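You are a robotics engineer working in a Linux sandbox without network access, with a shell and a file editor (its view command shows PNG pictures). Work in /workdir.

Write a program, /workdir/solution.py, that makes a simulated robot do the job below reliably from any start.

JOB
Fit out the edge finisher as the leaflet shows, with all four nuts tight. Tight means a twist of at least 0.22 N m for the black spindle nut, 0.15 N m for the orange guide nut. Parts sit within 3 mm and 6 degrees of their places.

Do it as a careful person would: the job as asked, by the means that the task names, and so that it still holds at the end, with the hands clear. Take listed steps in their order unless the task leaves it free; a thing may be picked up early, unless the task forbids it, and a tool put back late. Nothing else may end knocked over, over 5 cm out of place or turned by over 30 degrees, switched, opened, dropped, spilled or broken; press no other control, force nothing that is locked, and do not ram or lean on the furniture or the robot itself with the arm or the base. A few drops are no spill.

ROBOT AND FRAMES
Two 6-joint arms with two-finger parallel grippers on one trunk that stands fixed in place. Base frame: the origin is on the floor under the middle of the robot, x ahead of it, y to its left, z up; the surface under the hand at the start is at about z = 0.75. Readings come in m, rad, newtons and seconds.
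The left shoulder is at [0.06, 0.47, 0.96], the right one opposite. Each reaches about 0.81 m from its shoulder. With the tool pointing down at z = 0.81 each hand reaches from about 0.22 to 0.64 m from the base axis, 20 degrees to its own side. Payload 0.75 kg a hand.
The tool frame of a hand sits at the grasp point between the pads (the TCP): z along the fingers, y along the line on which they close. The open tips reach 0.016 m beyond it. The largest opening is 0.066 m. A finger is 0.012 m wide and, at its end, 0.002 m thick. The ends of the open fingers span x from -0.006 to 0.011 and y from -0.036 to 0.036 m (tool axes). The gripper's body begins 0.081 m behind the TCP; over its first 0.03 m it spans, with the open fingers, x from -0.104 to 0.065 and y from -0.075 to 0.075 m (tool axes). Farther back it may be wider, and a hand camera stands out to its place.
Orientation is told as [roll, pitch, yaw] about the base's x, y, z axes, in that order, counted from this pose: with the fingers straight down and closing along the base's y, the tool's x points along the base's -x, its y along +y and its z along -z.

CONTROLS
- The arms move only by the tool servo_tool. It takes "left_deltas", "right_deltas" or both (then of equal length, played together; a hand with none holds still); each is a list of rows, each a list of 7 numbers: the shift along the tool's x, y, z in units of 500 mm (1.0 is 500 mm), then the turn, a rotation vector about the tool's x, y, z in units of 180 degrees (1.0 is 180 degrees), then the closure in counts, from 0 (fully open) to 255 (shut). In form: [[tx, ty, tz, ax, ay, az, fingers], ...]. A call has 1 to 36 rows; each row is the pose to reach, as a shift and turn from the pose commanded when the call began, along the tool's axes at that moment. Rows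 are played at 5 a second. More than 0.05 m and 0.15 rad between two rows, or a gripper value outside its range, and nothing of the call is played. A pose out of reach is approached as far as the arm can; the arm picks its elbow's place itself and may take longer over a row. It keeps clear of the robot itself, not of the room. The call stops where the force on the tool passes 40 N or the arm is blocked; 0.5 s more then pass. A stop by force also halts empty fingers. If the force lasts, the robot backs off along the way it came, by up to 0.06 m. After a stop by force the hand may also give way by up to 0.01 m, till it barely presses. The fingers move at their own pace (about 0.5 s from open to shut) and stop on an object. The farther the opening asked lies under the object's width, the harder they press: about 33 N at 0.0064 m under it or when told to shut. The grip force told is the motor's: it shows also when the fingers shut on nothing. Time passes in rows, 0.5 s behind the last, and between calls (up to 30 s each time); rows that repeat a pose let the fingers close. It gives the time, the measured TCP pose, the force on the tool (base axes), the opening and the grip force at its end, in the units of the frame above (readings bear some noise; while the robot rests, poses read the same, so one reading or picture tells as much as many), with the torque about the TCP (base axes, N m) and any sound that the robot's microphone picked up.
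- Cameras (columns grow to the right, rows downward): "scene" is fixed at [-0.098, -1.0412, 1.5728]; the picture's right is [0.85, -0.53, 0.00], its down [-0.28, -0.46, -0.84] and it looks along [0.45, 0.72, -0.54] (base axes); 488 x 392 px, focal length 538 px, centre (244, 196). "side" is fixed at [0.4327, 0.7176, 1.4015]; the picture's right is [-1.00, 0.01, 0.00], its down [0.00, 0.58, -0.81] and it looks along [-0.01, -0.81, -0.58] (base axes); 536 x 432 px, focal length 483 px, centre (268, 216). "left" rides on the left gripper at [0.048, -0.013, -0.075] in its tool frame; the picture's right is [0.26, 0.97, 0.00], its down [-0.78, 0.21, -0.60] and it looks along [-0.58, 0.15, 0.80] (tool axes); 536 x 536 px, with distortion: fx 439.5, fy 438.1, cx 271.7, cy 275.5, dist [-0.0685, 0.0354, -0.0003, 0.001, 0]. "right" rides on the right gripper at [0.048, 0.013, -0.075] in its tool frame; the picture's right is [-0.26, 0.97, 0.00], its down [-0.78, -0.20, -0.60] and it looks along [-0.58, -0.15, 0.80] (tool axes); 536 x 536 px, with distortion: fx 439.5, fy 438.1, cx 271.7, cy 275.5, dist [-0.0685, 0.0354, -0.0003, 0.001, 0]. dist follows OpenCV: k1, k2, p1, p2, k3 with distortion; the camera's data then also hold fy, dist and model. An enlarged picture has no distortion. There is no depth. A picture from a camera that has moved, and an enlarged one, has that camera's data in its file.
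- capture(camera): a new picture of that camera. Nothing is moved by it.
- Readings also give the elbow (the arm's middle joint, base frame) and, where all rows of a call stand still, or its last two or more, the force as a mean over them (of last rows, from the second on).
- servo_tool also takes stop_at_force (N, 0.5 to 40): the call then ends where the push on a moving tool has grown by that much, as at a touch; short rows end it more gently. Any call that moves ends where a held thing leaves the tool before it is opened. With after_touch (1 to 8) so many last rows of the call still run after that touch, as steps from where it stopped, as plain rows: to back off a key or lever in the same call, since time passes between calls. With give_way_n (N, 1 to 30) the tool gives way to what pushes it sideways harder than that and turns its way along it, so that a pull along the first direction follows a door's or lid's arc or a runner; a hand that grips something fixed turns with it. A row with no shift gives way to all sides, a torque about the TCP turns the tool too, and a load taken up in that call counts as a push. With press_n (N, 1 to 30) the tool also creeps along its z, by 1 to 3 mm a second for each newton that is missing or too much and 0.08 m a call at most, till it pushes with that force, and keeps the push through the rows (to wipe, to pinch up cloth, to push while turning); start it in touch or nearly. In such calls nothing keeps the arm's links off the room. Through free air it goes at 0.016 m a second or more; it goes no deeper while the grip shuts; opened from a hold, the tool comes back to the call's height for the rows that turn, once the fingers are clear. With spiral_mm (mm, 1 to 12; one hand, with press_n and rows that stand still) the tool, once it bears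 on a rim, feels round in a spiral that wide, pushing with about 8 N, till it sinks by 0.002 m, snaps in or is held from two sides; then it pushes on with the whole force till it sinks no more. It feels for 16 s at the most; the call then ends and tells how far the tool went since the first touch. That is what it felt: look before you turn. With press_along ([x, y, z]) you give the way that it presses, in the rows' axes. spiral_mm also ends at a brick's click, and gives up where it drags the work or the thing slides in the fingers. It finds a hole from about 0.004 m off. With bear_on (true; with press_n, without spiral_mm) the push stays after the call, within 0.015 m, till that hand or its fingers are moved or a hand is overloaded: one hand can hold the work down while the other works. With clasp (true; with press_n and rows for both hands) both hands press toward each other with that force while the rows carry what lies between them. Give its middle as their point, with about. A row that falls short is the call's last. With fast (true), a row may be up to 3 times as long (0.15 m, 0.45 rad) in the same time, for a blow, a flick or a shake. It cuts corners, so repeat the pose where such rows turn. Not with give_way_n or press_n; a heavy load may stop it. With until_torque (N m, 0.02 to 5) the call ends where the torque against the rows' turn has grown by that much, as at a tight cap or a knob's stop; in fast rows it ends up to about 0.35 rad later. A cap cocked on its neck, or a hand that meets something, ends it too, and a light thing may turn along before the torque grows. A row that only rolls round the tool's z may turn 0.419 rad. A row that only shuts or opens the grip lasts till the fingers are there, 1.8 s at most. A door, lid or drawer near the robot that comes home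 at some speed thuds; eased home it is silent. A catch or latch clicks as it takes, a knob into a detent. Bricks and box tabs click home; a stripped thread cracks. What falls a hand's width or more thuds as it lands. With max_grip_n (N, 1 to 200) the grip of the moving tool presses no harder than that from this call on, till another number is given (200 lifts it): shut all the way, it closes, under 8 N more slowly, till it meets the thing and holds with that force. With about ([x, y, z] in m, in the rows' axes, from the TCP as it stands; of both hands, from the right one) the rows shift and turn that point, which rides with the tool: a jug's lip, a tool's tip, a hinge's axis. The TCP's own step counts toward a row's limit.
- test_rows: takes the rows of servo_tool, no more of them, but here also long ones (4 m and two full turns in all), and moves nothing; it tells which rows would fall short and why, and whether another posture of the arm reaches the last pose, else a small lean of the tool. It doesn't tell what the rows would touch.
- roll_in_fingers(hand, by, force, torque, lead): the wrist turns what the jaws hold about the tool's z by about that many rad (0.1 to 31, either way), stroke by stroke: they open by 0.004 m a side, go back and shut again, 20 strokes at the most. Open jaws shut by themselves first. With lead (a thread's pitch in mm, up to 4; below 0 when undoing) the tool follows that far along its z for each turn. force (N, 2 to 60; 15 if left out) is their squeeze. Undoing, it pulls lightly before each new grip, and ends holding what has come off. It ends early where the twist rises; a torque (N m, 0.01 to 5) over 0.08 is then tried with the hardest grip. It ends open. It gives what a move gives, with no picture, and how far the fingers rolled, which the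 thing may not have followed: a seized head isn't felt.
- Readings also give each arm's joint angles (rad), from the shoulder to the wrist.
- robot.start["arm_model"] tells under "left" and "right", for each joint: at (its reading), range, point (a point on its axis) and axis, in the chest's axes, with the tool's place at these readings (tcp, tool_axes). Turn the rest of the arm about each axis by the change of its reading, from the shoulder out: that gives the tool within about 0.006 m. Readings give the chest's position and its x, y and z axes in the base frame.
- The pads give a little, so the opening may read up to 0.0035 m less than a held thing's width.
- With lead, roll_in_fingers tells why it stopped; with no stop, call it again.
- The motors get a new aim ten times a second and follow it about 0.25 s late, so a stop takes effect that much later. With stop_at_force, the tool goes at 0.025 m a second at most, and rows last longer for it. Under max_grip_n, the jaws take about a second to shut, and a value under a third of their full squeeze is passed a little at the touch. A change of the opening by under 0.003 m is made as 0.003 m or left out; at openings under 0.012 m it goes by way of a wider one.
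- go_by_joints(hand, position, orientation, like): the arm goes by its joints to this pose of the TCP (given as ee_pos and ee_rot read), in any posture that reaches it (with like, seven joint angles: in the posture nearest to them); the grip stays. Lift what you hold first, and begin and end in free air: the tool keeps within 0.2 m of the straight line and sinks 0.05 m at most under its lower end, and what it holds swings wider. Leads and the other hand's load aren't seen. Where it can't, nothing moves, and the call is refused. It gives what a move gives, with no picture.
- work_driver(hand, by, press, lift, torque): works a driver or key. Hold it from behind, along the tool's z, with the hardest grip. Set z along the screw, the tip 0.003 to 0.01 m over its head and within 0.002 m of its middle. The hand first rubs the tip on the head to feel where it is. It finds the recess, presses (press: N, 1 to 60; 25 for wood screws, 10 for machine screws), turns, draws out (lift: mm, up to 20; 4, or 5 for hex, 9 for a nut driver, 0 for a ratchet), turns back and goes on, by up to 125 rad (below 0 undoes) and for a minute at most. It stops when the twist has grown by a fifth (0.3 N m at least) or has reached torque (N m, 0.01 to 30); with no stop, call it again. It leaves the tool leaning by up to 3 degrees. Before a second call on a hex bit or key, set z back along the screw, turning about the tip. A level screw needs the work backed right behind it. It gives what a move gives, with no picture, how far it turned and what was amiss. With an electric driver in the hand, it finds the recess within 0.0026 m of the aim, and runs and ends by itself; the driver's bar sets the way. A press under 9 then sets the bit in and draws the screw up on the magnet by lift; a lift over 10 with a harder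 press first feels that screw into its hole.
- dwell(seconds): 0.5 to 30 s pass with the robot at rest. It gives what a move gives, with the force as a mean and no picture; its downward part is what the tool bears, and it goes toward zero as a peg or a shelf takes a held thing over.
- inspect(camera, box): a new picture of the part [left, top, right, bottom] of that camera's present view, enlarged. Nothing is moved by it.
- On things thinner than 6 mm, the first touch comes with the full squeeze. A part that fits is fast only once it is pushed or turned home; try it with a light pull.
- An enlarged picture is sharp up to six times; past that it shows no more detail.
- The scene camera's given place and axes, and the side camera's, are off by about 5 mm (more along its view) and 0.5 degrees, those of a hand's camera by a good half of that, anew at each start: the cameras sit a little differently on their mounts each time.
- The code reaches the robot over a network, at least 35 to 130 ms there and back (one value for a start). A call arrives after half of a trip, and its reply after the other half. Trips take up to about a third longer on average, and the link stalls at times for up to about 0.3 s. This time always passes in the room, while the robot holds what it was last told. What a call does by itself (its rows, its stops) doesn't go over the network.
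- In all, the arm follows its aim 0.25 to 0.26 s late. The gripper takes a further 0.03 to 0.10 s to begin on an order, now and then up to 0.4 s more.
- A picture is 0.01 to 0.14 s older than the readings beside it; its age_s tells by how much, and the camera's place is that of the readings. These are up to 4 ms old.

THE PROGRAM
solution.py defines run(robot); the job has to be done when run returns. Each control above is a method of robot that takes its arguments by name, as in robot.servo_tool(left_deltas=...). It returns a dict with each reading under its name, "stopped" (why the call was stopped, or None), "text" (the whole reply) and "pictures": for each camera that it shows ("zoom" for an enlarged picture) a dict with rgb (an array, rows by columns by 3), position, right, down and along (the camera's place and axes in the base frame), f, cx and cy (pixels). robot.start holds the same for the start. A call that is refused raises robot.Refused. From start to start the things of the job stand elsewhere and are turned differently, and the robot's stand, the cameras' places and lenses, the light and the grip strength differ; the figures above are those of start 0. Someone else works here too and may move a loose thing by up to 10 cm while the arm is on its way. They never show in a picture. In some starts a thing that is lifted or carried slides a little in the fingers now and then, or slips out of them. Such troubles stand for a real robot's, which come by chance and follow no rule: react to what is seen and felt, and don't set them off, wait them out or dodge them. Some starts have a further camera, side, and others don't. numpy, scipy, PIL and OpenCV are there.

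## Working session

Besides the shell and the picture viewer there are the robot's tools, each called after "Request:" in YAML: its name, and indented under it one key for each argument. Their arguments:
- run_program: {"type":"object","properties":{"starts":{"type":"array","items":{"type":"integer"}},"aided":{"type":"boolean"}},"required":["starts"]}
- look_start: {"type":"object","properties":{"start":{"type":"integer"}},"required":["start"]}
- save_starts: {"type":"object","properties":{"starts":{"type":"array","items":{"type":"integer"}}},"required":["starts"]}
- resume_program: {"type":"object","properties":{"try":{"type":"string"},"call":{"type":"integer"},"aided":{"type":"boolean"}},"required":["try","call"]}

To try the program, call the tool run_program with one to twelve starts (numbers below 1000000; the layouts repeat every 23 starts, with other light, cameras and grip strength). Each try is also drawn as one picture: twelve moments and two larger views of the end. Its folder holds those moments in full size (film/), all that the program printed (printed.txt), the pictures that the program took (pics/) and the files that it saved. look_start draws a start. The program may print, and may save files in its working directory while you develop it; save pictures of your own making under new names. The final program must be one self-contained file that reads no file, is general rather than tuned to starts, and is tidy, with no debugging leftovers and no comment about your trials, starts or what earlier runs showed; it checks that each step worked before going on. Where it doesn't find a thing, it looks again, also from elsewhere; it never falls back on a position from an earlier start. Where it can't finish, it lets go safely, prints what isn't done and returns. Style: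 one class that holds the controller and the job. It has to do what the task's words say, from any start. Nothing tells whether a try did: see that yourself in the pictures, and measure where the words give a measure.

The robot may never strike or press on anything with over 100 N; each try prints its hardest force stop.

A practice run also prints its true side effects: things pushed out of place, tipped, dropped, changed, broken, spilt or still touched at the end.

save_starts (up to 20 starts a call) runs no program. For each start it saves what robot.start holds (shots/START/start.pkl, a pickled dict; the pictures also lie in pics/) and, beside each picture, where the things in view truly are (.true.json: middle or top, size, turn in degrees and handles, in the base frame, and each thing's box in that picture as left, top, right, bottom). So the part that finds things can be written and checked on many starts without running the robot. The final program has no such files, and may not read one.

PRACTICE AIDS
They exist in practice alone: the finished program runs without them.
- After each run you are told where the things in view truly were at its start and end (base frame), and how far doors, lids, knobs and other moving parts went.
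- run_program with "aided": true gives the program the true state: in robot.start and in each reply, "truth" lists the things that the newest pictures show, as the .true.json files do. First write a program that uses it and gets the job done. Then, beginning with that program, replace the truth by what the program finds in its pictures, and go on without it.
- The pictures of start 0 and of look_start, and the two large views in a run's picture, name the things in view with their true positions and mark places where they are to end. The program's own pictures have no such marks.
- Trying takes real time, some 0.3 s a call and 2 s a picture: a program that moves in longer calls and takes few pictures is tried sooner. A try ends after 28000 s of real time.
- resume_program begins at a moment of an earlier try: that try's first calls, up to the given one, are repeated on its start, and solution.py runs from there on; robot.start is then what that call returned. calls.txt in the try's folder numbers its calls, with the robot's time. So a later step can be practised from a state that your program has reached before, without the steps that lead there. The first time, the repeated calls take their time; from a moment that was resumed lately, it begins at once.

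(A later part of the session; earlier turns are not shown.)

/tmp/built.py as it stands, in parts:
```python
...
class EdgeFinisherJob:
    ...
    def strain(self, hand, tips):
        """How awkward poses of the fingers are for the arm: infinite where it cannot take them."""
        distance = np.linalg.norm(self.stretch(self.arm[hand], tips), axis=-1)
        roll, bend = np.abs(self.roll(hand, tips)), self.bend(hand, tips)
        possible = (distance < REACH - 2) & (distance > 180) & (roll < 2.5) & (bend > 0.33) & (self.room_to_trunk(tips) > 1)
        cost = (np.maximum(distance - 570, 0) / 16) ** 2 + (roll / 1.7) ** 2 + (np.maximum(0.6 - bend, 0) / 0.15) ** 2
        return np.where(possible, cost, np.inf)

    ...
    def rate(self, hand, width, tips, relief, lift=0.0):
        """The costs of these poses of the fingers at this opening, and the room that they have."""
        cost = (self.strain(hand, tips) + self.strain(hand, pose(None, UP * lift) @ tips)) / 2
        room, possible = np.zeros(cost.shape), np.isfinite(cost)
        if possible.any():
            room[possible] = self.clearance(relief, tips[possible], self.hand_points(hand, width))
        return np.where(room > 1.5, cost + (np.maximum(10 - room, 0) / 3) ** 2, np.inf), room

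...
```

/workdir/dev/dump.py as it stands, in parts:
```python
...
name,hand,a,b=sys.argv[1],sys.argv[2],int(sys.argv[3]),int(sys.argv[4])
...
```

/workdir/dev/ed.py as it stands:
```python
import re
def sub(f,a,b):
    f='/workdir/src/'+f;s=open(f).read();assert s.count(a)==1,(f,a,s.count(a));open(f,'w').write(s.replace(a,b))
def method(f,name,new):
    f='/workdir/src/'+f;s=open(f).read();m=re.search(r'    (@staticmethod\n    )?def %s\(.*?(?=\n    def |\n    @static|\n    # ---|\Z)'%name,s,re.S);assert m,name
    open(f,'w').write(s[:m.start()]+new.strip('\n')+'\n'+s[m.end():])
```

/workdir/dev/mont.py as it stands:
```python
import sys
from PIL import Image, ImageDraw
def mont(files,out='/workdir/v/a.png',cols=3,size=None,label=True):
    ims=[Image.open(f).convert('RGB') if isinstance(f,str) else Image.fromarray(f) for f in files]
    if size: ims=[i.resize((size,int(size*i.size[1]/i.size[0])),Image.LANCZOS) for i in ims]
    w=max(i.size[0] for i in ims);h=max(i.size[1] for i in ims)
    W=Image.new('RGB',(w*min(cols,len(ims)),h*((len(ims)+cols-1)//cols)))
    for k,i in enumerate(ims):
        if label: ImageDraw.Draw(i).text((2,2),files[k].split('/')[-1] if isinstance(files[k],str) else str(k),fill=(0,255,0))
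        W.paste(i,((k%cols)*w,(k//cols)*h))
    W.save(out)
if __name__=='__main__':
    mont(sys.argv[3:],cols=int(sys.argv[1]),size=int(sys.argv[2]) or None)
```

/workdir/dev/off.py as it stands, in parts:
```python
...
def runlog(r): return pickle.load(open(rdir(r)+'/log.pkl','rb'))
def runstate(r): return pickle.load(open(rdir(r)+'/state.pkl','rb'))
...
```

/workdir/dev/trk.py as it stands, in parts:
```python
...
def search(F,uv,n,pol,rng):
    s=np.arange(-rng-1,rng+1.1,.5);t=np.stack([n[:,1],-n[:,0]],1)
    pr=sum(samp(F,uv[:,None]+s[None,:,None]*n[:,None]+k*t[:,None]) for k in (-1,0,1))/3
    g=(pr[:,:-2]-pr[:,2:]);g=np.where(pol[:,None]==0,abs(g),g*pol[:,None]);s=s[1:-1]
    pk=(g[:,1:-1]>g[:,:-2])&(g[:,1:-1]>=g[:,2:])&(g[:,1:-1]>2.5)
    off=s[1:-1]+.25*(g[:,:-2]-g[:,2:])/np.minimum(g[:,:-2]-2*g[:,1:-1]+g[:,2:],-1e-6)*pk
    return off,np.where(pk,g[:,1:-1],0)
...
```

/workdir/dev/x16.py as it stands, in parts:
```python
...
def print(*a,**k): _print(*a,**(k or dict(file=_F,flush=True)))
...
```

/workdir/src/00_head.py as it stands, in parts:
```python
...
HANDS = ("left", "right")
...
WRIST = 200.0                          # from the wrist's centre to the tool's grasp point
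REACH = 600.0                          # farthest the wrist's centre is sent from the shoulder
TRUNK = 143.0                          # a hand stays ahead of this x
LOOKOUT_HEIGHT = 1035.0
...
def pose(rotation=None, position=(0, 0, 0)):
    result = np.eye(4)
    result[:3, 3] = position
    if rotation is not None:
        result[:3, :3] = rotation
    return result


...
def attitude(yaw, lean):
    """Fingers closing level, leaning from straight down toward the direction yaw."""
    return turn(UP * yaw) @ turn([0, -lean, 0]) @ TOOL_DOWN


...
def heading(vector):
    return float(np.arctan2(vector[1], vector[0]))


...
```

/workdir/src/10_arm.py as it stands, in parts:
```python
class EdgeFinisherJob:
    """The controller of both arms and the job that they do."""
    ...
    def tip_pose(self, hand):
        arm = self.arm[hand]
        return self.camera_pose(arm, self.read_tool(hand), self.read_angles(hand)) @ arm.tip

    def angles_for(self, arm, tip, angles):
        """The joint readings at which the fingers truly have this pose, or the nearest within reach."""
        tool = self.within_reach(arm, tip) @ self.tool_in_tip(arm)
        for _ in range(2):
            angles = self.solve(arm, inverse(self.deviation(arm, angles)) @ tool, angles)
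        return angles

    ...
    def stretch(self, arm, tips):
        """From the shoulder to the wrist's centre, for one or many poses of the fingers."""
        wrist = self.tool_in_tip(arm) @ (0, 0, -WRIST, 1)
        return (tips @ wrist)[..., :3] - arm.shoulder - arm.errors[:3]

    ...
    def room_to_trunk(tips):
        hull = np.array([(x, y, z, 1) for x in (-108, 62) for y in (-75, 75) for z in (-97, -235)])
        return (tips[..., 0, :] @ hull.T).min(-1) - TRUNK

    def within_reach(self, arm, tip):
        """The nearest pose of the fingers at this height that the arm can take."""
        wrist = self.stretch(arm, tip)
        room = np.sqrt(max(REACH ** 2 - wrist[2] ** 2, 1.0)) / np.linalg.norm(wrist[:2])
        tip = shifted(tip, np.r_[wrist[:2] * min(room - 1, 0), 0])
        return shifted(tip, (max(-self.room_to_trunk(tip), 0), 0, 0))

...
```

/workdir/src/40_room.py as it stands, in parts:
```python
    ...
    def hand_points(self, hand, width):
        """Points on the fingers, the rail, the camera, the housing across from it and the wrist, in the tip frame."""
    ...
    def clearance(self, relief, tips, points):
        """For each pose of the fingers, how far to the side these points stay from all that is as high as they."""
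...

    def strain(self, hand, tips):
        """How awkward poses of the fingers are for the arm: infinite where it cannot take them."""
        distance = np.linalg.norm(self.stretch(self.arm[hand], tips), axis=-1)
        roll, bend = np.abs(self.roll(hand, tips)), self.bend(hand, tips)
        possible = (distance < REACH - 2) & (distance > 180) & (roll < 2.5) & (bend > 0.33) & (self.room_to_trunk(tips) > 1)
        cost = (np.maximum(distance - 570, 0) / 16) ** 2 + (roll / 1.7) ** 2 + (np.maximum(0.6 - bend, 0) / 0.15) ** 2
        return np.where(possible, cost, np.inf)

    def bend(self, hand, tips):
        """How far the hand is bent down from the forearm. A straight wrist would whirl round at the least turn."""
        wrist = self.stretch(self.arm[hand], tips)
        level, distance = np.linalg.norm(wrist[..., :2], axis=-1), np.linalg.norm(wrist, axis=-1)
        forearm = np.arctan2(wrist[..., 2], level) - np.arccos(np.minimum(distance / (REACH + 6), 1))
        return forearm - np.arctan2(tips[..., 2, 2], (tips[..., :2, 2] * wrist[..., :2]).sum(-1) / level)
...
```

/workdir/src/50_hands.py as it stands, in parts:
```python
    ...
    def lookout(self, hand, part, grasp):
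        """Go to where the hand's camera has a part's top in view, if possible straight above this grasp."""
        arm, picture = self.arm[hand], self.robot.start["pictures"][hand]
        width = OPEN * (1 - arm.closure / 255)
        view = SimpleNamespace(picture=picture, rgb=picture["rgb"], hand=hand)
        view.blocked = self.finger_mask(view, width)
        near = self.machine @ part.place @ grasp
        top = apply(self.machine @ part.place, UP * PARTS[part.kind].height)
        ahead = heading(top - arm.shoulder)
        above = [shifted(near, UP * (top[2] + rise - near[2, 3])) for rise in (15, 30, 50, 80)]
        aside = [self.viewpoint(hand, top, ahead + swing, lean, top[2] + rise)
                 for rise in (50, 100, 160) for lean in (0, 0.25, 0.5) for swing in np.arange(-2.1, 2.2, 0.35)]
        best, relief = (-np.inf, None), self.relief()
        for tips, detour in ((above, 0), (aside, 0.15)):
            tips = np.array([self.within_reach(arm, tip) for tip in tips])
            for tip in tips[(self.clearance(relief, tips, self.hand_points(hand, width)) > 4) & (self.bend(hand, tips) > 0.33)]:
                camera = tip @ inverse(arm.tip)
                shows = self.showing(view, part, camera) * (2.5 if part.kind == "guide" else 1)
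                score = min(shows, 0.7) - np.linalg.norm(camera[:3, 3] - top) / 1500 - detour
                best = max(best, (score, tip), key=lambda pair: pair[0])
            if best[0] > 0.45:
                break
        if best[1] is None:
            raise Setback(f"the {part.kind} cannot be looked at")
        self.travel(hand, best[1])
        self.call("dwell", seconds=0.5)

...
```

```bash
cd /workdir; for n in 0 1 2 7 8 9 10 11; do echo "== $n"; head -32 runs/043_start$n/o.txt | cut -c1-230; done
```

```text
== 0
#97 STOCK missing [] weakest [('felt', 2.52), ('jar', 2.53), ('burnisher', 2.54)]
SAVED mid.pkl at call 97
#97 RESCUE collar right at [134.  41.] cost 4.4 lean 0.55 head 1.11 cant 0.25 DRAG [ 30. -52.   0.]
#101    locate d [ 0.4 -1.3  0.5] [ 0.1  0.1 -0. ] share 0.34 at [134.2  39.6 -51.5] tilt [ 0.1 -0.1] w 0.0 ([0.579, -0.049, 0.756], 102.0, 4)
Setback: the collar is no longer where it was.
#133 STOCK missing [] weakest [('felt', 2.5), ('jar', 2.52), ('burnisher', 2.53)]
#133 RESCUE collar right at [134.  41.] cost 4.5 lean 0.55 head 1.11 cant 0.25 DRAG [ 20. -35.   0.]
#137    locate d [ 0.2 -1.3  0.7] [ 0.1  0.1 -0. ] share 0.36 at [134.1  39.5 -51.3] tilt [ 0.1 -0.1] w 0.0 ([0.579, -0.049, 0.756], 102.0, 4)
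Setback: the collar is no longer where it was.
#169 STOCK missing [] weakest [('felt', 2.49), ('burnisher', 2.53), ('jar', 2.53)]
#169 RESCUE collar right at [134.  40.] cost 4.4 lean 0.55 head 1.21 cant 0.25 DRAG [ 30. -52.   0.]
#173    locate d [ 0.5 -0.8  0.3] [ 0.1  0.1 -0. ] share 0.35 at [134.4  39.7 -51.7] tilt [ 0.1 -0.1] w 0.0 ([0.579, -0.049, 0.756], 102.0, 4)
Setback: the collar is no longer where it was.
#205 STOCK missing [] weakest [('felt', 2.5), ('jar', 2.53), ('burnisher', 2.54)]
#205 RESCUE collar right at [134.  41.] cost 4.4 lean 0.55 head 1.11 cant 0.25 DRAG [ 30. -52.   0.]
#209    locate d [ 0.2 -1.   0.3] [ 0.1  0.1 -0.1] share 0.36 at [134.4  39.6 -51.7] tilt [ 0.1 -0.1] w 0.0 ([0.579, -0.049, 0.756], 102.0, 4)
Setback: the collar is no longer where it was.
#241 STOCK missing [] weakest [('felt', 2.51), ('burnisher', 2.52), ('jar', 2.53)]
#241 RESCUE collar right at [134.  41.] cost 4.4 lean 0.55 head 1.11 cant 0.25 DRAG [ 30. -52.   0.]
#245    locate d [ 0.1 -1.3 -0. ] [0.1 0.  0. ] share 0.34 at [134.2  39.4 -52. ] tilt [ 0.  -0.1] w 0.0 ([0.579, -0.049, 0.756], 102.0, 4)
Setback: the collar is no longer where it was.
#277 STOCK missing [] weakest [('felt', 2.51), ('burnisher', 2.54), ('jar', 2.55)]
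#277 RESCUE collar right at [134.  41.] cost 4.4 lean 0.55 head 1.11 cant 0.25 DRAG [ 30. -52.   0.]
#281    locate d [ 0.4 -1.   0.3] [ 0.1  0.1 -0. ] share 0.37 at [134.3  39.6 -51.7] tilt [ 0.1 -0.1] w 0.0 ([0.579, -0.049, 0.756], 102.0, 4)
Setback: the collar is no longer where it was.
#313 STOCK missing [] weakest [('felt', 2.5), ('burnisher', 2.53), ('jar', 2.54)]
#313 RESCUE collar right at [134.  40.] cost 4.4 lean 0.55 head 1.21 cant 0.25 DRAG [ 30. -52.   0.]
#317    locate d [ 0.7 -0.8  0.4] [0.2 0.1 0. ] share 0.39 at [134.5  39.6 -51.6] tilt [ 0.1 -0.2] w 0.0 ([0.579, -0.049, 0.756], 102.0, 4)
Setback: the collar is no longer where it was.
#349 STOCK missing [] weakest [('felt', 2.47), ('burnisher', 2.53), ('jar', 2.53)]
#349 RESCUE collar right at [134.  40.] cost 4.4 lean 0.55 head 1.21 cant 0.25 DRAG [ 30. -52.   0.]
#353    locate d [ 0.4 -0.6  0.3] [0.2 0.1 0.1] share 0.37 at [134.4  39.7 -51.7] tilt [ 0.1 -0.2] w 0.0 ([0.579, -0.049, 0.756], 102.0, 4)
== 1
#15    follow off learn_arm [-0.9  0.2 -8.6] q2 0.52
#79    follow off move [  4.9 -12.5  -6.3] q2 0.51
#97 STOCK missing [] weakest [('wax', 2.5), ('collar', 2.51), ('burnisher', 2.52)]
SAVED mid.pkl at call 97
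#97 RESCUE guide left at [-122. -100.] cost 0.8 lean 0.35 head -1.13 cant 0.00 DRAG [-35.  20.   0.]
#102    locate d [-1.   0.1  0.3] [ 0.  -0.1 -0.1] share 0.85 at [-122.2 -101.4  -51.7] tilt [ 0.  -0.1] w 0.0 ([0.323, -0.19, 0.756], 96.0, 0)
#112    sink left 5.4 in 5 F [-2.0, 4.0, 7.0] 
#126    follow off move [  4.4 -12.9  -4. ] q2 0.50
#144 STOCK missing [] weakest [('wax', 2.49), ('burnisher', 2.51), ('collar', 2.51)]
#144   now [array([-142.,  -80.])]
#144 RESCUE jar left at [120. 123.] cost 5.5 lean 0.49 head -0.81 cant -0.30 PINCH [ 2.   0.  30.3]
#149    locate d [-0.2  0.4  0.4] [0.  0.1 0.1] share 0.73 at [119.4 123.2 -51.6] tilt [ 0.1 -0.1] w 46.9 ([0.564, 0.033, 0.77], -61.0, 0)
#160    check_hold d [ 1.  -0.8 -0.7] [-2.1 -1.4  0. ] share 0.38 at [121.1 123.9 -30.2] tilt [-0.7  1.8] w 33.8 ([0.566, 0.033, 0.791], -63.0, 6)
#161    check_hold d [ 5.3 -1.  -3.2] [-2.6 -1.3 -0. ] share 0.41 at [125.3 123.  -32.7] tilt [-0.5  2.3] w 33.8 ([0.566, 0.033, 0.792], -63.0, 6)
Setback: it does not show how the jar sits in the fingers.
#165    check_hold d [-0.2 -2.1 -0.7] [-1.9 -0.3  0. ] share 0.37 at [-166.8   77.6  -32.9] tilt [1.7 0.8] w 33.8 ([0.279, -0.012, 0.788], -123.0, 6)
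#166    check_hold d [ 4.4 -2.4 -3.7] [-2.8 -1.5  0. ] share 0.40 at [-165.6   73.1  -35.9] tilt [2.1 2.3] w 33.8 ([0.279, -0.012, 0.788], -123.0, 6)
Traceback (most recent call last):
  File "solution.py", line 1659, in prepare
    self.rescue(*rescue)
    ~~~~~~~~~~~^^^^^^^^^
  File "solution.py", line 1821, in rescue
    rs(s,p,w)
    ~~^^^^^^^
  File "solution.py", line 1648, in rescue
    self.pick_up(way.hand, part, way.grasp)
    ~~~~~~~~~~~~^^^^^^^^^^^^^^^^^^^^^^^^^^^
  File "solution.py", line 1428, in pick_up
    self.check_hold(hand)
    ~~~~~~~~~~~~~~~^^^^^^
  File "solution.py", line 1441, in check_hold
    raise Setback(f"it does not show how the {held.kind} sits in the fingers")
== 2
#55    follow off learn_arm [ 0.2 -1.  11.1] q2 0.46
#75    follow off move [ 5.  -9.5 -5.3] q2 0.49
#93 STOCK missing [] weakest [('burnisher', 2.42), ('wax', 2.46), ('orange nut', 2.49)]
SAVED mid.pkl at call 93
#93 RESCUE orange nut right at [144. -54.] cost 5.2 lean 0.55 head 0.80 cant 0.44 DRAG [  -0. -180.    0.]
#97    locate d [ 0.2  1.2 -0.7] [ 0.1  0.  -0.1] share 0.70 at [144.6 -53.  -52.7] tilt [ 0.  -0.1] w 0.0 ([0.64, -0.093, 0.758], 117.0, 0)
#108    sink left 5.1 in 7 F [-11.0, -6.0, 10.0] 
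#124    follow off move [ 4.9 -8.9 -3. ] q2 0.46
#126    follow off move [-1.9  2.6 11.4] q2 0.47
#142 STOCK missing [] weakest [('burnisher', 2.42), ('wax', 2.46), ('jar', 2.49)]
#142   now [array([ 146., -230.]), array([-225.,  336.])]
SAVED mid0.pkl at call 142
left []
follow errors mean [ 0.08 -0.13  0.33] sd [1.4  1.98 2.7 ] 62
== 7
#93 STOCK missing [] weakest [('black nut', 2.41), ('burnisher', 2.43), ('orange nut', 2.45)]
SAVED mid.pkl at call 93
#93 RESCUE guide left at [-116. -104.] cost 0.7 lean 0.50 head -1.22 cant 0.00 DRAG [-35. -20.   0.]
#98    locate d [ 4.1  2.3 -0.7] [-0.1 -0.1 -0.9] share 0.52 at [-114.4 -108.   -52.7] tilt [0.1 0.1] w 0.0 ([0.329, -0.044, 0.756], -93.0, 0)
#98   now [array([-114., -108.])]
#98 RESCUE guide left at [-114. -108.] cost 0.8 lean 0.55 head -1.24 cant 0.00 DRAG [-52. -30.   0.]
#101    locate d [ 0.1  0.9 -1.2] [-0.  -0.2 -0.2] share 0.44 at [-113.5 -108.2  -53.2] tilt [0.1 0.2] w 0.0 ([0.329, -0.044, 0.756], -93.0, 0)
#109    sink left 9.3 in 6 F [-6.0, 10.0, 8.0] 
#141 STOCK missing [] weakest [('orange nut', 2.34), ('black nut', 2.42), ('burnisher', 2.43)]
#141   now [array([-145., -141.])]
#141 RESCUE black nut right at [129. -87.] cost 16.4 lean 0.60 head 1.19 cant 0.27 DRAG [ 35. -20.   0.]
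#145    locate d [ 0.1 -0.5  0.4] [-0.1  0.2 -0. ] share 0.87 at [129.4 -87.1 -51.6] tilt [0.2 0.1] w 0.0 ([0.575, -0.027, 0.758], -86.0, 0)
#158    sink left 1.1 in 8 F [3.0, 0.0, 10.0] 
#159    follow off drag [ 8.7  4.2 35.1] q2 0.55
#191 STOCK missing [] weakest [('orange nut', 2.41), ('black nut', 2.42), ('burnisher', 2.42)]
#191   now [array([154., -97.]), array([-140.,  341.])]
#191 RESCUE black nut right at [154. -97.] cost 7.5 lean 0.57 head 1.22 cant 0.00 PINCH [ 1.7  0.  10.8]
#195    locate d [-0.5 -0.5  0.4] [ 0.1  0.1 -0.1] share 0.87 at [153.9 -97.9 -51.6] tilt [0.1 0. ] w 45.0 ([0.599, -0.038, 0.758], -87.0, 0)
#197    follow off move [0.7 0.3 9. ] q2 0.60
#198    follow off settle [ 2.3  1.  12.6] q2 0.59
#199    follow off settle [ 2.2  0.9 12. ] q2 0.59
#200    follow off settle [ 1.8  1.3 11.8] q2 0.59
#210    check_hold d [0.4 1.3 0.7] [ 0.5  0.1 -0. ] share 0.88 at [149.1 -98.5 -29.9] tilt [1.3 0.5] w 32.5 ([0.594, -0.038, 0.78], -87.0, 1)
#214    check_hold d [-0.   0.3 -0.2] [-0.1  0.1 -0.1] share 0.85 at [-195.6  127.2  -32.6] tilt [-0.2  0.6] w 32.5 ([0.249, 0.187, 0.777], -67.0, 1)
#220    sink left 7.0 in 5 F [-4.0, -7.0, 2.0] [-194.5  131.2  -45.9]
#220    let go at [-194.5  131.2  -45.9] tilt [-0.1 -0.4] F [-4.0, -7.0, 2.0]
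#222    follow off move [3.1 2.5 8.9] q2 0.78
#222   now [array([-140.,  341.]), array([-195.,  131.])]
#222 RESCUE jar left at [103.  -1.] cost 6.8 lean 0.31 head -0.86 cant -0.20 PINCH [10.   0.  31.5]
#223    follow off move [ 1.8  4.6 10.6] q2 0.70
#224    follow off move [-0.1  1.5 10.5] q2 2.06
#228    locate d [ 0.4 -3.  -0.7] [-0.  -0.1  0. ] share 0.67 at [102.5  -3.8 -52.7] tilt [-0.1  0.1] w 47.0 ([0.548, 0.057, 0.77], 164.0, 0)
== 8
#26    follow off learn_arm [-0.3  1.4 10.5] q2 0.48
#93 STOCK missing [] weakest [('orange nut', 2.43), ('spacer', 2.46), ('felt', 2.46)]
SAVED mid.pkl at call 93
#93 RESCUE orange nut right at [115. -93.] cost 20.2 lean 1.00 head 1.49 cant 0.00 DRAG [-21. -77.   0.]
#95    follow off move [11.6  4.9 53.7] q2 0.63
#97    locate d [-6.1 -6.9 -0.5] [-0. -0.  0.] share 0.00 at [108.9 -99.6 -52.5] tilt [-0.  0.] w 0.0 ([0.607, -0.033, 0.758], 4.0, 0)
Setback: the orange nut is no longer where it was.
#129 STOCK missing [] weakest [('orange nut', 2.38), ('spacer', 2.47), ('felt', 2.47)]
#129 RESCUE orange nut right at [115. -92.] cost 20.3 lean 1.00 head 1.49 cant 0.00 DRAG [-21. -77.   0.]
#131    follow off move [10.2  4.9 51.9] q2 0.63
#133    locate d [-6.3 -7.4 -0.7] [-0.1 -0.1 -0.1] share 0.00 at [109.2 -99.8 -52.7] tilt [-0.1  0.1] w 0.0 ([0.607, -0.033, 0.758], 4.0, 0)
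Setback: the orange nut is no longer where it was.
#165 STOCK missing [] weakest [('orange nut', 2.26), ('collar', 2.43), ('felt', 2.46)]
#165 RESCUE orange nut right at [115. -93.] cost 20.1 lean 1.00 head 1.49 cant 0.00 DRAG [-21. -77.   0.]
#167    follow off move [ 9.5  4.6 48.3] q2 0.64
#169    locate d [-6.2 -7.4 -0.5] [-0.1 -0.1 -0. ] share 0.00 at [ 108.6 -100.1  -52.5] tilt [-0.1  0.1] w 0.0 ([0.607, -0.033, 0.758], 4.0, 0)
Setback: the orange nut is no longer where it was.
#201 STOCK missing [] weakest [('orange nut', 2.42), ('felt', 2.46), ('spacer', 2.46)]
#201 RESCUE orange nut right at [115. -93.] cost 20.1 lean 1.00 head 1.49 cant 0.00 DRAG [-21. -77.   0.]
#203    follow off move [10.1  5.  49.9] q2 0.64
#205    locate d [-6.1 -7.6 -0.5] [-0.1 -0.1 -0. ] share 0.00 at [ 108.8 -100.4  -52.5] tilt [-0.1  0.1] w 0.0 ([0.607, -0.033, 0.758], 4.0, 0)
Setback: the orange nut is no longer where it was.
#237 STOCK missing [] weakest [('orange nut', 2.34), ('collar', 2.39), ('spacer', 2.42)]
#237 RESCUE orange nut right at [115. -93.] cost 20.1 lean 1.00 head 1.49 cant 0.00 DRAG [-21. -77.   0.]
#239    follow off move [ 9.7  4.6 48.3] q2 0.64
#241    locate d [-6.  -7.  -0.4] [-0.1 -0.1  0. ] share 0.00 at [108.9 -99.8 -52.4] tilt [-0.1  0.1] w 0.0 ([0.607, -0.033, 0.758], 4.0, 0)
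Setback: the orange nut is no longer where it was.
#273 STOCK missing [] weakest [('orange nut', 2.36), ('spacer', 2.41), ('collar', 2.44)]
#273 RESCUE orange nut right at [115. -93.] cost 20.2 lean 1.00 head 1.49 cant 0.00 DRAG [-21. -77.   0.]
#275    follow off move [10.1  4.  48.1] q2 0.64
#277    locate d [-6.3 -7.2 -0.7] [-0.1 -0.   0. ] share 0.00 at [ 108.8 -100.   -52.7] tilt [-0.   0.1] w 0.0 ([0.607, -0.033, 0.758], 4.0, 0)
Setback: the orange nut is no longer where it was.
== 9
#11    follow off learn_arm [ 2.5 -0.6 -7.3] q2 0.47
#75    follow off move [ 4.7 -9.9 -2. ] q2 0.46
#93 STOCK missing [] weakest [('felt', 2.29), ('guide', 2.44), ('wax', 2.49)]
SAVED mid.pkl at call 93
#93 RESCUE spacer right at [156. -50.] cost 8.3 lean 0.60 head 0.80 cant 0.48 DRAG [  31. -116.    0.]
#97    locate d [ 0.9 -0.4 -0.2] [-0. -0.  0.] share 0.78 at [157.4 -50.5 -52.2] tilt [-0.  0.] w 0.0 ([0.653, -0.09, 0.756], 160.0, 0)
#117    sink left 2.8 in 14 F [9.0, 3.0, 5.0] 
#132    follow off move [ 3.7 -7.6 -1.7] q2 0.49
#150 STOCK missing [] weakest [('felt', 2.3), ('guide', 2.44), ('wax', 2.48)]
#150   now [array([ 188., -161.])]
#150 RESCUE guide left at [-115.   55.] cost 0.8 lean 0.40 head -1.07 cant 0.00 DRAG [-39. -10.   0.]
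#155    locate d [ 0.6 -0.3  0.3] [0.1 0.  0.1] share 0.85 at [-114.8   54.3  -51.7] tilt [-0.1 -0. ] w 0.0 ([0.38, 0.015, 0.756], 90.0, 0)
#164    sink left 5.5 in 7 F [-6.0, 11.0, 9.0] 
#178    follow off move [ 2.4 -6.5 -3.3] q2 0.54
#196 STOCK missing [] weakest [('felt', 2.29), ('wax', 2.47), ('burnisher', 2.49)]
#196   now [array([-136.,   43.])]
SAVED mid0.pkl at call 196
left []
follow errors mean [ 0.24 -0.28 -0.01] sd [1.19 1.76 1.81] 85
== 10
#55    follow off learn_arm [-0.9 -0.9 12.2] q2 0.49
#75    follow off move [ 6.3 -9.  -1.7] q2 0.46
#77    follow off move [-0.5  1.4 10.8] q2 0.47
#93 STOCK missing [] weakest [('wax', 1.57), ('burnisher', 2.38), ('felt', 2.49)]
SAVED mid.pkl at call 93
#93 RESCUE collar right at [ 117. -111.] cost 3.3 lean 0.65 head 1.59 cant 0.00 DRAG [ -0. -60.   0.]
#97    locate d [-0.2 -0.4  0.1] [-0.1  0.1 -0. ] share 0.85 at [ 116.3 -111.6  -51.9] tilt [0.1 0.1] w 0.0 ([0.611, -0.152, 0.754], -178.0, 0)
#115    sink left 1.4 in 8 F [4.0, 1.0, 6.0] 
#116    follow off drag [2.9 2.6 6. ] q2 0.90
#130    follow off move [ 5.7 -7.4 -2.7] q2 0.53
#132    follow off move [-0.8 -1.  12.4] q2 0.46
#148 STOCK missing ['wax'] weakest [('burnisher', 2.39), ('felt', 2.48), ('black nut', 2.51)]
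#178 STOCK missing [] weakest [('burnisher', 2.38), ('wax', 2.45), ('black nut', 2.51)]
#178   now [array([-112.,  -41.]), array([-153.,  323.]), array([ 86., 269.]), array([ 116., -169.])]
#178 RESCUE jar right at [108.  -3.] cost 11.5 lean 0.54 head 0.89 cant 0.30 PINCH [11.3  0.  30.5]
#180    follow off move [-1.6 -1.5 -6.5] q2 0.55
#182    locate d [ 2.  -0.8  0.1] [-0.   0.2 -0.2] share 0.80 at [110.2  -2.8 -51.9] tilt [0.2 0.1] w 45.0 ([0.605, -0.043, 0.77], -113.0, 0)
#187    check_hold d [0.1 0.1 0.8] [ 1.  -0.9 -0.1] share 0.48 at [110.8  -2.  -27.8] tilt [-0.4 -1.4] w 33.5 ([0.605, -0.042, 0.794], -115.0, 4)
#191    check_hold d [ 1.   1.4 -1.5] [ 1.6 -1.  -0.1] share 0.37 at [-204.7  103.   -34.3] tilt [ 1.1 -1.5] w 31.7 ([0.29, 0.061, 0.787], -64.0, 6)
#192    check_hold d [ 0.1  2.1 -0.8] [ 3.4 -2.1 -0.1] share 0.40 at [-205.6  102.4  -33.6] tilt [ 2.5 -3.2] w 31.7 ([0.29, 0.061, 0.787], -64.0, 6)
Setback: it does not show how the jar sits in the fingers.
#194    check_hold d [ 1.   1.6 -1.5] [ 1.6 -1.2 -0.1] share 0.38 at [-204.4  101.4  -35.3] tilt [ 1.1 -1.2] w 31.7 ([0.29, 0.06, 0.786], -65.0, 6)
#195    check_hold d [ 0.4  2.3 -0.6] [ 3.5 -2.3 -0.1] share 0.41 at [-205.3  101.1  -34.5] tilt [ 2.5 -2.8] w 31.7 ([0.29, 0.06, 0.786], -65.0, 6)
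Traceback (most recent call last):
  File "solution.py", line 1659, in prepare
    self.rescue(*rescue)
    ~~~~~~~~~~~^^^^^^^^^
  File "solution.py", line 1821, in rescue
    rs(s,p,w)
    ~~^^^^^^^
  File "solution.py", line 1649, in rescue
    self.put_aside(way.hand)
== 11
#90    follow off move [ 3.   6.9 -1.1] q2 0.47
#93 STOCK missing [] weakest [('felt', 2.43), ('wax', 2.45), ('jar', 2.46)]
SAVED mid.pkl at call 93
#93 RESCUE orange nut left at [122. -46.] cost 2.7 lean 0.50 head -1.38 cant -0.23 DRAG [16. 58.  0.]
#98    locate d [-1.3  0.2  0.4] [0.1 0.2 0. ] share 0.80 at [121.1 -45.9 -51.6] tilt [ 0.2 -0.1] w 0.0 ([0.567, 0.065, 0.758], -71.0, 0)
#106    sink left 2.8 in 5 F [-12.0, 7.0, 6.0] 
#138 STOCK missing [] weakest [('jar', 2.44), ('felt', 2.45), ('wax', 2.46)]
#138   now [array([140.,  55.]), array([136.,  11.])]
SAVED mid0.pkl at call 138
left []
follow errors mean [0.29 0.15 0.27] sd [0.82 1.36 1.66] 62
```

```bash
cd /workdir/dev; cat dump.py; python3 - <<'EOF'
from off import *
for name,h,idx in (('043_start8','right',[93,94,95,96,97]),('043_start7','right',[157,158,159,160,196,197,198,199,200,201,202,203,204])):
    L=runlog(name);j=EdgeFinisherJob.__new__(EdgeFinisherJob);j.__dict__.update(runstate(name));a=j.arm[h]
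    print(a.limits.T)
    for i in idx:
        n,kw,r=L[i]
        if 'left_ee_pos' not in r: print(i,n);continue
        j.reading=r
        print(i,n,len(kw.get(h+'_deltas',[])),np.array(r[h+'_joint angles']),j.tip_pose(h)[:3,3],r[h+'_ft_force'],r[h+'_torque'],r[h+'_elbow'],r['stopped'],r['text'][:200] if i in(95,159,198) else '')
EOF
```

```text
from off import *
name,hand,a,b=sys.argv[1],sys.argv[2],int(sys.argv[3]),int(sys.argv[4])
import re
BASE=int(re.findall(r'BASE=(\d+)',open(rdir(name)+'/solution.py').read())[-1])
L=runlog(name);j=EdgeFinisherJob.__new__(EdgeFinisherJob);j.__dict__.update(runstate(name))
for i in range(a-BASE,min(b+1-BASE,len(L))):
    n,k,r=L[i]
    if n!='servo_tool' or hand+'_deltas' not in k: print(i+BASE,n);continue
    j.reading=r;t=inverse(j.machine)@j.tip_pose(hand);d=np.array(k[hand+'_deltas'])
    Rw=j.read_tool(hand)[:3,:3]
    print(i+BASE,'n',len(d),'cmd',(Rw@d[-1,:3]*500).round(1),(d[-1,3:6]*180).round(1),int(d[-1,6]),'tip',t[:3,3].round(1),'lean %.2f yaw %.2f'%(np.arccos(-t[2,2]),heading(-t[:,0])),'F',np.round(r[hand+'_ft_force']),'T',r[hand+'_torque'],'w %.1f'%j.opening(hand),'q',np.array(r[hand+'_joint angles'])[JOINTS],r.get('stopped') or '')
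[[-3.05 -1.82  0.03 -3.05 -1.83 -3.05]
 [ 3.05  1.22  3.11  3.05  2.2   3.05]]
93 capture
94 servo_tool 13 [ 0.48  1.14  0.    0.69  0.98  0.93 -1.52] [600.89 -34.43 834.37] [-11.3, -7.6, 2.1] [-0.1, 0.11, 0.19] [0.323, -0.332, 1.0309] None 
95 servo_tool 5 [ 0.48  1.19  0.    0.63  1.03  0.9  -1.59] [613.91 -27.76 834.58] [-13.1, -6.4, 2.7] [0.05, -0.06, -0.08] [0.326, -0.3309, 1.018] None time_s: 151.1
left_ee_pos: [0.2845, 0.4725, 1.0359]
left_ee_rot: [0.044, -0.024, -0.019]
left_ft_force: [1.1, 0.1, -0.6]
left_torque: [0.0, -0.02, -0.03]
left_grip_width: 0.066
left_grasp_force: 0.2
l
96 dwell 0 [ 0.48  1.19  0.    0.63  1.03  0.9  -1.59] [613.92 -27.66 834.48] [-12.3, -6.2, 2.4] [0.07, -0.05, -0.1] [0.3261, -0.33, 1.018] None 
97 inspect
[[-3.05 -1.82  0.03 -3.05 -1.83 -3.05]
 [ 3.05  1.22  3.11  3.05  2.2   3.05]]
157 servo_tool 2 [ 0.63  1.09  0.    0.83  0.45  0.7  -0.35] [577.65 -22.44 764.27] [4.9, 2.4, 9.5] [-0.06, 0.21, 0.11] [0.297, -0.2959, 1.045] None 
158 servo_tool 2 [ 0.63  1.09  0.    0.83  0.45  0.7  -0.35] [577.87 -22.2  764.2 ] [2.8, 0.5, 9.8] [-0.07, 0.2, 0.12] [0.297, -0.2959, 1.045] None 
159 servo_tool 12 [ 0.57  1.19  0.    0.55  0.41  0.89 -0.32] [619.58 -41.03 794.19] [-7.5, -3.2, 1.1] [0.06, -0.08, -0.07] [0.313, -0.308, 1.0169] None time_s: 287.7
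left_ee_pos: [0.277, 0.4597, 1.0387]
left_ee_rot: [-0.093, 0.002, 0.075]
left_ft_force: [0.5, -0.1, 0.7]
left_torque: [0.02, -0.02, 0.01]
left_grip_width: 0.066
left_grasp_force: 0.1
lef
160 servo_tool 5 [ 0.57  1.15  0.    0.54  0.39  0.93 -0.29] [620.29 -42.38 820.36] [-0.5, -1.1, -3.9] [0.14, -0.11, -0.06] [0.311, -0.3101, 1.029] None 
196 servo_tool 2 [ 0.59  1.19  0.    0.59  0.37  0.91 -0.79] [599.71 -38.94 771.75] [5.5, 3.7, -0.4] [-0.1, 0.17, 0.04] [0.309, -0.3011, 1.0172] None 
197 servo_tool 3 [ 0.59  1.19  0.    0.6   0.38  0.9  -0.81] [600.02 -37.98 771.74] [-8.3, -5.2, 2.0] [-0.15, 0.12, 0.06] [0.3089, -0.3019, 1.017] None 
198 servo_tool 3 [ 0.59  1.19  0.    0.59  0.39  0.9  -0.81] [601.61 -37.33 773.37] [-1.8, -1.0, 0.2] [0.02, 0.06, 0.05] [0.3089, -0.3019, 1.017] None time_s: 366.8
left_ee_pos: [0.2772, 0.461, 1.0383]
left_ee_rot: [-0.093, 0.005, 0.079]
left_ft_force: [1.5, 0.3, -0.5]
left_torque: [0.02, -0.01, 0.0]
left_grip_width: 0.066
left_grasp_force: 0.0
left
199 servo_tool 3 [ 0.59  1.19  0.    0.59  0.38  0.89 -0.8 ] [601.51 -37.38 772.73] [-5.1, -3.6, -0.3] [0.09, -0.06, -0.01] [0.3089, -0.3019, 1.017] None 
200 servo_tool 3 [ 0.59  1.19  0.    0.59  0.38  0.89 -0.81] [601.15 -37.02 772.61] [4.6, 2.4, -0.4] [0.04, 0.16, 0.02] [0.3088, -0.3012, 1.0169] None 
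201 servo_tool 2 [ 0.59  1.19  0.    0.62  0.38  0.88 -0.82] [597.88 -39.5  763.97] [-0.3, 0.7, -0.8] [0.0, -0.21, -0.07] [0.3088, -0.3012, 1.0169] None 
202 servo_tool 2 [ 0.59  1.19  0.    0.58  0.38  0.89 -0.81] [603.69 -35.01 778.17] [-13.2, -8.2, 1.4] [0.12, -0.13, -0.08] [0.3088, -0.3012, 1.0169] None 
203 servo_tool 2 [ 0.59  1.19  0.    0.58  0.38  0.91 -0.81] [600.48 -37.69 774.45] [8.6, 5.9, -2.1] [0.13, -0.16, -0.07] [0.3092, -0.302, 1.017] None 
204 servo_tool 2 [ 0.59  1.19  0.    0.6   0.38  0.9  -0.81] [598.7  -39.25 767.81] [9.9, 6.1, -1.7] [-0.13, 0.19, 0.06] [0.3091, -0.3021, 1.016] None 
```

View /workdir/runs/043_start8/film.png

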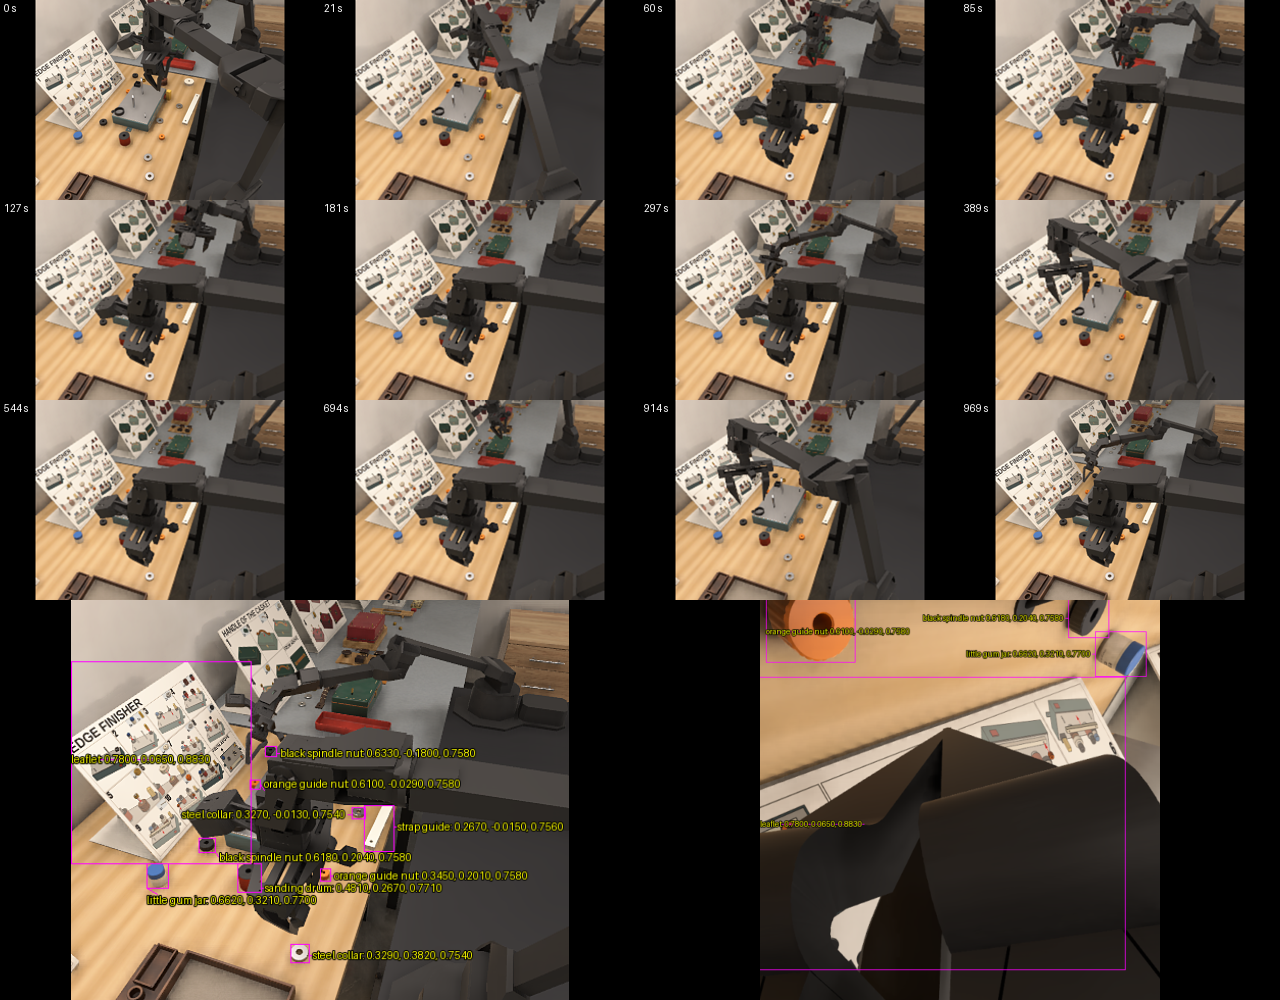

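```bash
cd /workdir/dev; python3 - <<'EOF'
from off import *
rng=np.random.default_rng(0)
for name in ('043_start8','043_start7','043_start2'):
  j=EdgeFinisherJob.__new__(EdgeFinisherJob);j.__dict__.update(runstate(name))
  for h in HANDS:
    a=j.arm[h];out=[]
    for k in range(3000):
        tip=pose(attitude(rng.uniform(-1.5,1.5),rng.uniform(0,1)),(rng.uniform(400,700),rng.uniform(-300,300),rng.uniform(752,800)))
        w=j.stretch(a,tip);d=np.linalg.norm(w)
        if not 550<d<598 or not np.isfinite(j.strain(h,tip)): continue
        q=j.angles_for(a,tip,np.array([heading(w),1,.8,0,1.2,0.]))
        up=np.arcsin(w[2]/d)+np.arccos(d/606)
        out.append((q[1]+up,d,heading(w),q[2]))
        if len(out)>60:break
    o=np.array(out);print(name,h,'q1+up',o[:,0].mean().round(3),o[:,0].std().round(3),'err',a.errors[3:11].round(3).tolist(),a.errors[:3],a.axes[1],np.polyfit(o[:,1]-598,o[:,0],1).round(4).tolist())
print(a.points,a.at,np.linalg.norm(np.diff(a.points,axis=0),axis=1))
EOF
```

```text
043_start8 left q1+up 1.376 0.004 err [-0.005, 0.004, -0.007, 0.001, -0.003, 0.044, 0.025, 0.008] [-0.2   2.48  0.81] [0.62 0.78 0.  ] [-0.0001, 1.3736]
043_start8 right q1+up 1.374 0.001 err [-0.006, 0.005, -0.026, -0.004, -0.003, 0.059, 0.055, 0.02] [ 0.2  -2.48  1.44] [-0.89  0.47  0.  ] [-0.0001, 1.3728]
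043_start7 left q1+up 1.375 0.007 err [0.001, -0.005, 0.034, 0.01, -0.006, -0.093, -0.005, -0.035] [-0.55 -1.51 -0.23] [0.52 0.85 0.  ] [-0.0001, 1.3716]
043_start7 right q1+up 1.379 0.001 err [-0.001, 0.005, -0.018, -0.005, -0.001, 0.03, 0.02, -0.01] [0.55 1.51 1.28] [-0.87  0.5   0.  ] [-0.0001, 1.378]
043_start2 left q1+up 1.39 0.013 err [-0.004, 0.004, -0.014, -0.002, 0.001, 0.037, -0.004, -0.067] [ 0.3  -0.78  0.25] [0.8  0.59 0.  ] [-0.0, 1.3893]
043_start2 right q1+up 1.373 0.001 err [-0.002, -0.003, 0.014, 0.008, -0.004, -0.043, -0.002, 0.019] [-0.3   0.78  0.78] [-0.65  0.76  0.  ] [-0.0, 1.3723]
[[  59.8 -469.8  911.8]
 [  59.8 -469.8  959.9]
 [ 133.7 -406.5 1249.9]
 [ 285.2 -276.8 1234.2]
 [ 360.9 -212.  1226.4]
 [ 359.9 -212.6 1121.7]] [0.71 0.13 1.52 0.   1.5  0.71] [ 48.1  305.89 200.05  99.95 104.71]
```

```bash
cd /workdir/dev; cat > e_tmp.py <<'EOF'
from ed import *
method('40_room.py','strain','''
    def strain(self, hand, tips):
        """How awkward poses of the fingers are for the arm: infinite where it cannot take them."""
        wrist = self.stretch(self.arm[hand], tips)
        level, distance = np.linalg.norm(wrist[..., :2], axis=-1), np.linalg.norm(wrist, axis=-1)
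        slope, elbow = np.arctan2(wrist[..., 2], level), np.arccos(np.minimum(distance / ARM_LENGTH, 1))
        bend = slope - elbow - np.arctan2(tips[..., 2, 2], (tips[..., :2, 2] * wrist[..., :2]).sum(-1) / level)
        roll = np.abs(self.roll(hand, tips))
        possible = (distance < REACH + 0.1) & (distance > 180) & (self.room_to_trunk(tips) > -0.1) & (roll < 2.5)
        possible &= (slope + elbow > UPPER_ARM_SLOPE) & (bend > WRIST_BEND)
        cost = (np.maximum(distance - 570, 0) / 16) ** 2 + (roll / 1.7) ** 2 + (np.maximum(0.6 - bend, 0) / 0.15) ** 2
        return np.where(possible, cost + (np.maximum(UPPER_ARM_SLOPE + 0.06 - slope - elbow, 0) / 0.03) ** 2, np.inf)
''')
s=open('/workdir/src/40_room.py').read()
import re
m=re.search(r'    def bend\(.*?(?=    def roll)',s,re.S);open('/workdir/src/40_room.py','w').write(s[:m.start()]+s[m.end():])
sub('40_room.py','''(distance < REACH + 0.1) & (distance > 180) & (self.room_to_trunk(tips) > -0.1)''','''(distance < REACH - 2) & (distance > 180) & (self.room_to_trunk(tips) > 1)''')
sub('00_head.py','''REACH = 600.0                          # farthest the wrist's centre is sent from the shoulder
''','''ARM_LENGTH = 606.0                     # from the shoulder to the wrist's centre
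REACH = 600.0                          # farthest that centre is sent from the shoulder
UPPER_ARM_SLOPE = 0.19                 # the shoulder's joint lets the upper arm point no lower
WRIST_BEND = 0.33                      # a straighter wrist would whirl round at the least turn
''')
sub('50_hands.py','''            tips = np.array([self.within_reach(arm, tip) for tip in tips])
            for tip in tips[(self.clearance(relief, tips, self.hand_points(hand, width)) > 4) & (self.bend(hand, tips) > 0.33)]:
''','''            tips = np.array([self.within_reach(arm, tip, 3) for tip in tips])
            cost, room = self.rate(hand, width, tips, relief)
            for tip in tips[np.isfinite(cost) & (room > 4)]:
''')
sub('10_arm.py','''    def within_reach(self, arm, tip):''','''    def within_reach(self, arm, tip, margin=0.0):''')
sub('10_arm.py','''max(REACH ** 2 - wrist[2] ** 2, 1.0)''','''max((REACH - margin) ** 2 - wrist[2] ** 2, 1.0)''')
sub('10_arm.py','''max(-self.room_to_trunk(tip), 0)''','''max(margin - self.room_to_trunk(tip), 0)''')
EOF
python3 e_tmp.py; (python3 p5.py 0 1 2 5 7 > /tmp/a.txt 2>&1 &) ; python3 p5.py 8 9 10 11 3; sleep 12; cat /tmp/a.txt
```

```text
8 hard: [('orange nut', [115.0, -93.0], inf)]
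    spacer right cost 0.1 lean 0.12 head 0.51 cant 0.00 [0.5 0.  3.9] room [20.]  1s
      to [-117. -170.] 0.0
   left [('orange nut', inf)] 2s
9 hard: [('spacer', [156.0, -51.0], inf), ('guide', [-114.0, 55.0], inf)]
    spacer right cost 10.1 lean 0.60 head 0.80 cant 0.48 [ 4.7  0.6 11.5] room [10.44] DRAG [  31. -116.    0.] 2s
    guide left cost 0.8 lean 0.40 head -1.07 cant 0.00 [99.   2.2 10.9] room [11.52] DRAG [-39. -10.   0.] 6s
   left [] 1s
10 hard: [('collar', [116.0, -112.0], inf), ('jar', [110.0, -3.0], inf)]
    collar right cost 3.5 lean 0.70 head 1.49 cant 0.00 [0.3 3.7 9.2] room [7.32] DRAG [ 21. -77.   0.] 2s
    jar right cost 10.3 lean 0.54 head 0.68 cant 0.20 [11.1  0.  32.4] room [7.12]  1s
      to [-203.  101.] 0.1
   left [] 2s
11 hard: [('orange nut', [122.0, -46.0], inf)]
    orange nut left cost 2.6 lean 0.50 head -1.38 cant -0.23 [ 1.3 -4.5 15.6] room [9.32] DRAG [16. 58.  0.] 3s
   left [] 2s
3 hard: []
   left [] 2s
0 hard: [('collar', [134.0, 41.0], inf)]
    collar right cost 4.4 lean 0.55 head 1.11 cant 0.25 [2.4 3.9 8.8] room [8.44] DRAG [ 30. -52.   0.] 3s
   left [] 2s
1 hard: [('jar', [120.0, 122.0], 12.2), ('guide', [-123.0, -100.0], inf), ('felt', [119.0, -106.0], 6.6)]
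    jar left cost 5.5 lean 0.49 head -0.63 cant -0.30 [ 2.   0.  30.3] room [10.52]  1s
      to [-175.   58.] 0.0
    guide left cost 1.2 lean 0.40 head -1.22 cant 0.00 [90.6 -1.2 10.9] room [20.] DRAG [-42. -42.   0.] 5s
   left [('felt', 6.6)] 2s
2 hard: [('orange nut', [145.0, -54.0], inf)]
    orange nut right cost 5.6 lean 0.55 head 0.80 cant 0.44 [ 4.8  0.7 15.4] room [12.44] DRAG [  -0. -180.    0.] 3s
   left [] 1s
5 hard: [('guide', [-123.0, 9.0], 13.4)]
    guide left cost 0.8 lean 0.35 head -1.10 cant 0.00 [98.5  3.  10.7] room [20.] DRAG [-35. -20.   0.] 5s
   left [] 1s
7 hard: [('guide', [-117.0, -104.0], inf), ('black nut', [130.0, -86.0], inf), ('jar', [102.0, -2.0], inf)]
    guide left cost 0.7 lean 0.50 head -1.22 cant 0.00 [99.   1.7 11.3] room [16.62] DRAG [-35. -20.   0.] 5s
    burnisher right cost 1.3 lean 0.33 head 0.87 cant 0.00 [ 2.1  0.  14.1] room [9.11]  2s
      to [-185.  -20.] 0.0
    black nut right cost 3.7 lean 0.60 head 1.19 cant 0.27 [ 2.  4. 16.] room [9.44] DRAG [  31. -116.    0.] 3s
    jar left cost 7.0 lean 0.29 head -0.53 cant -0.10 [ 9.9  0.  33.3] room [8.32]  1s
      to [-204. -150.] 0.0
   left [] 1s
```

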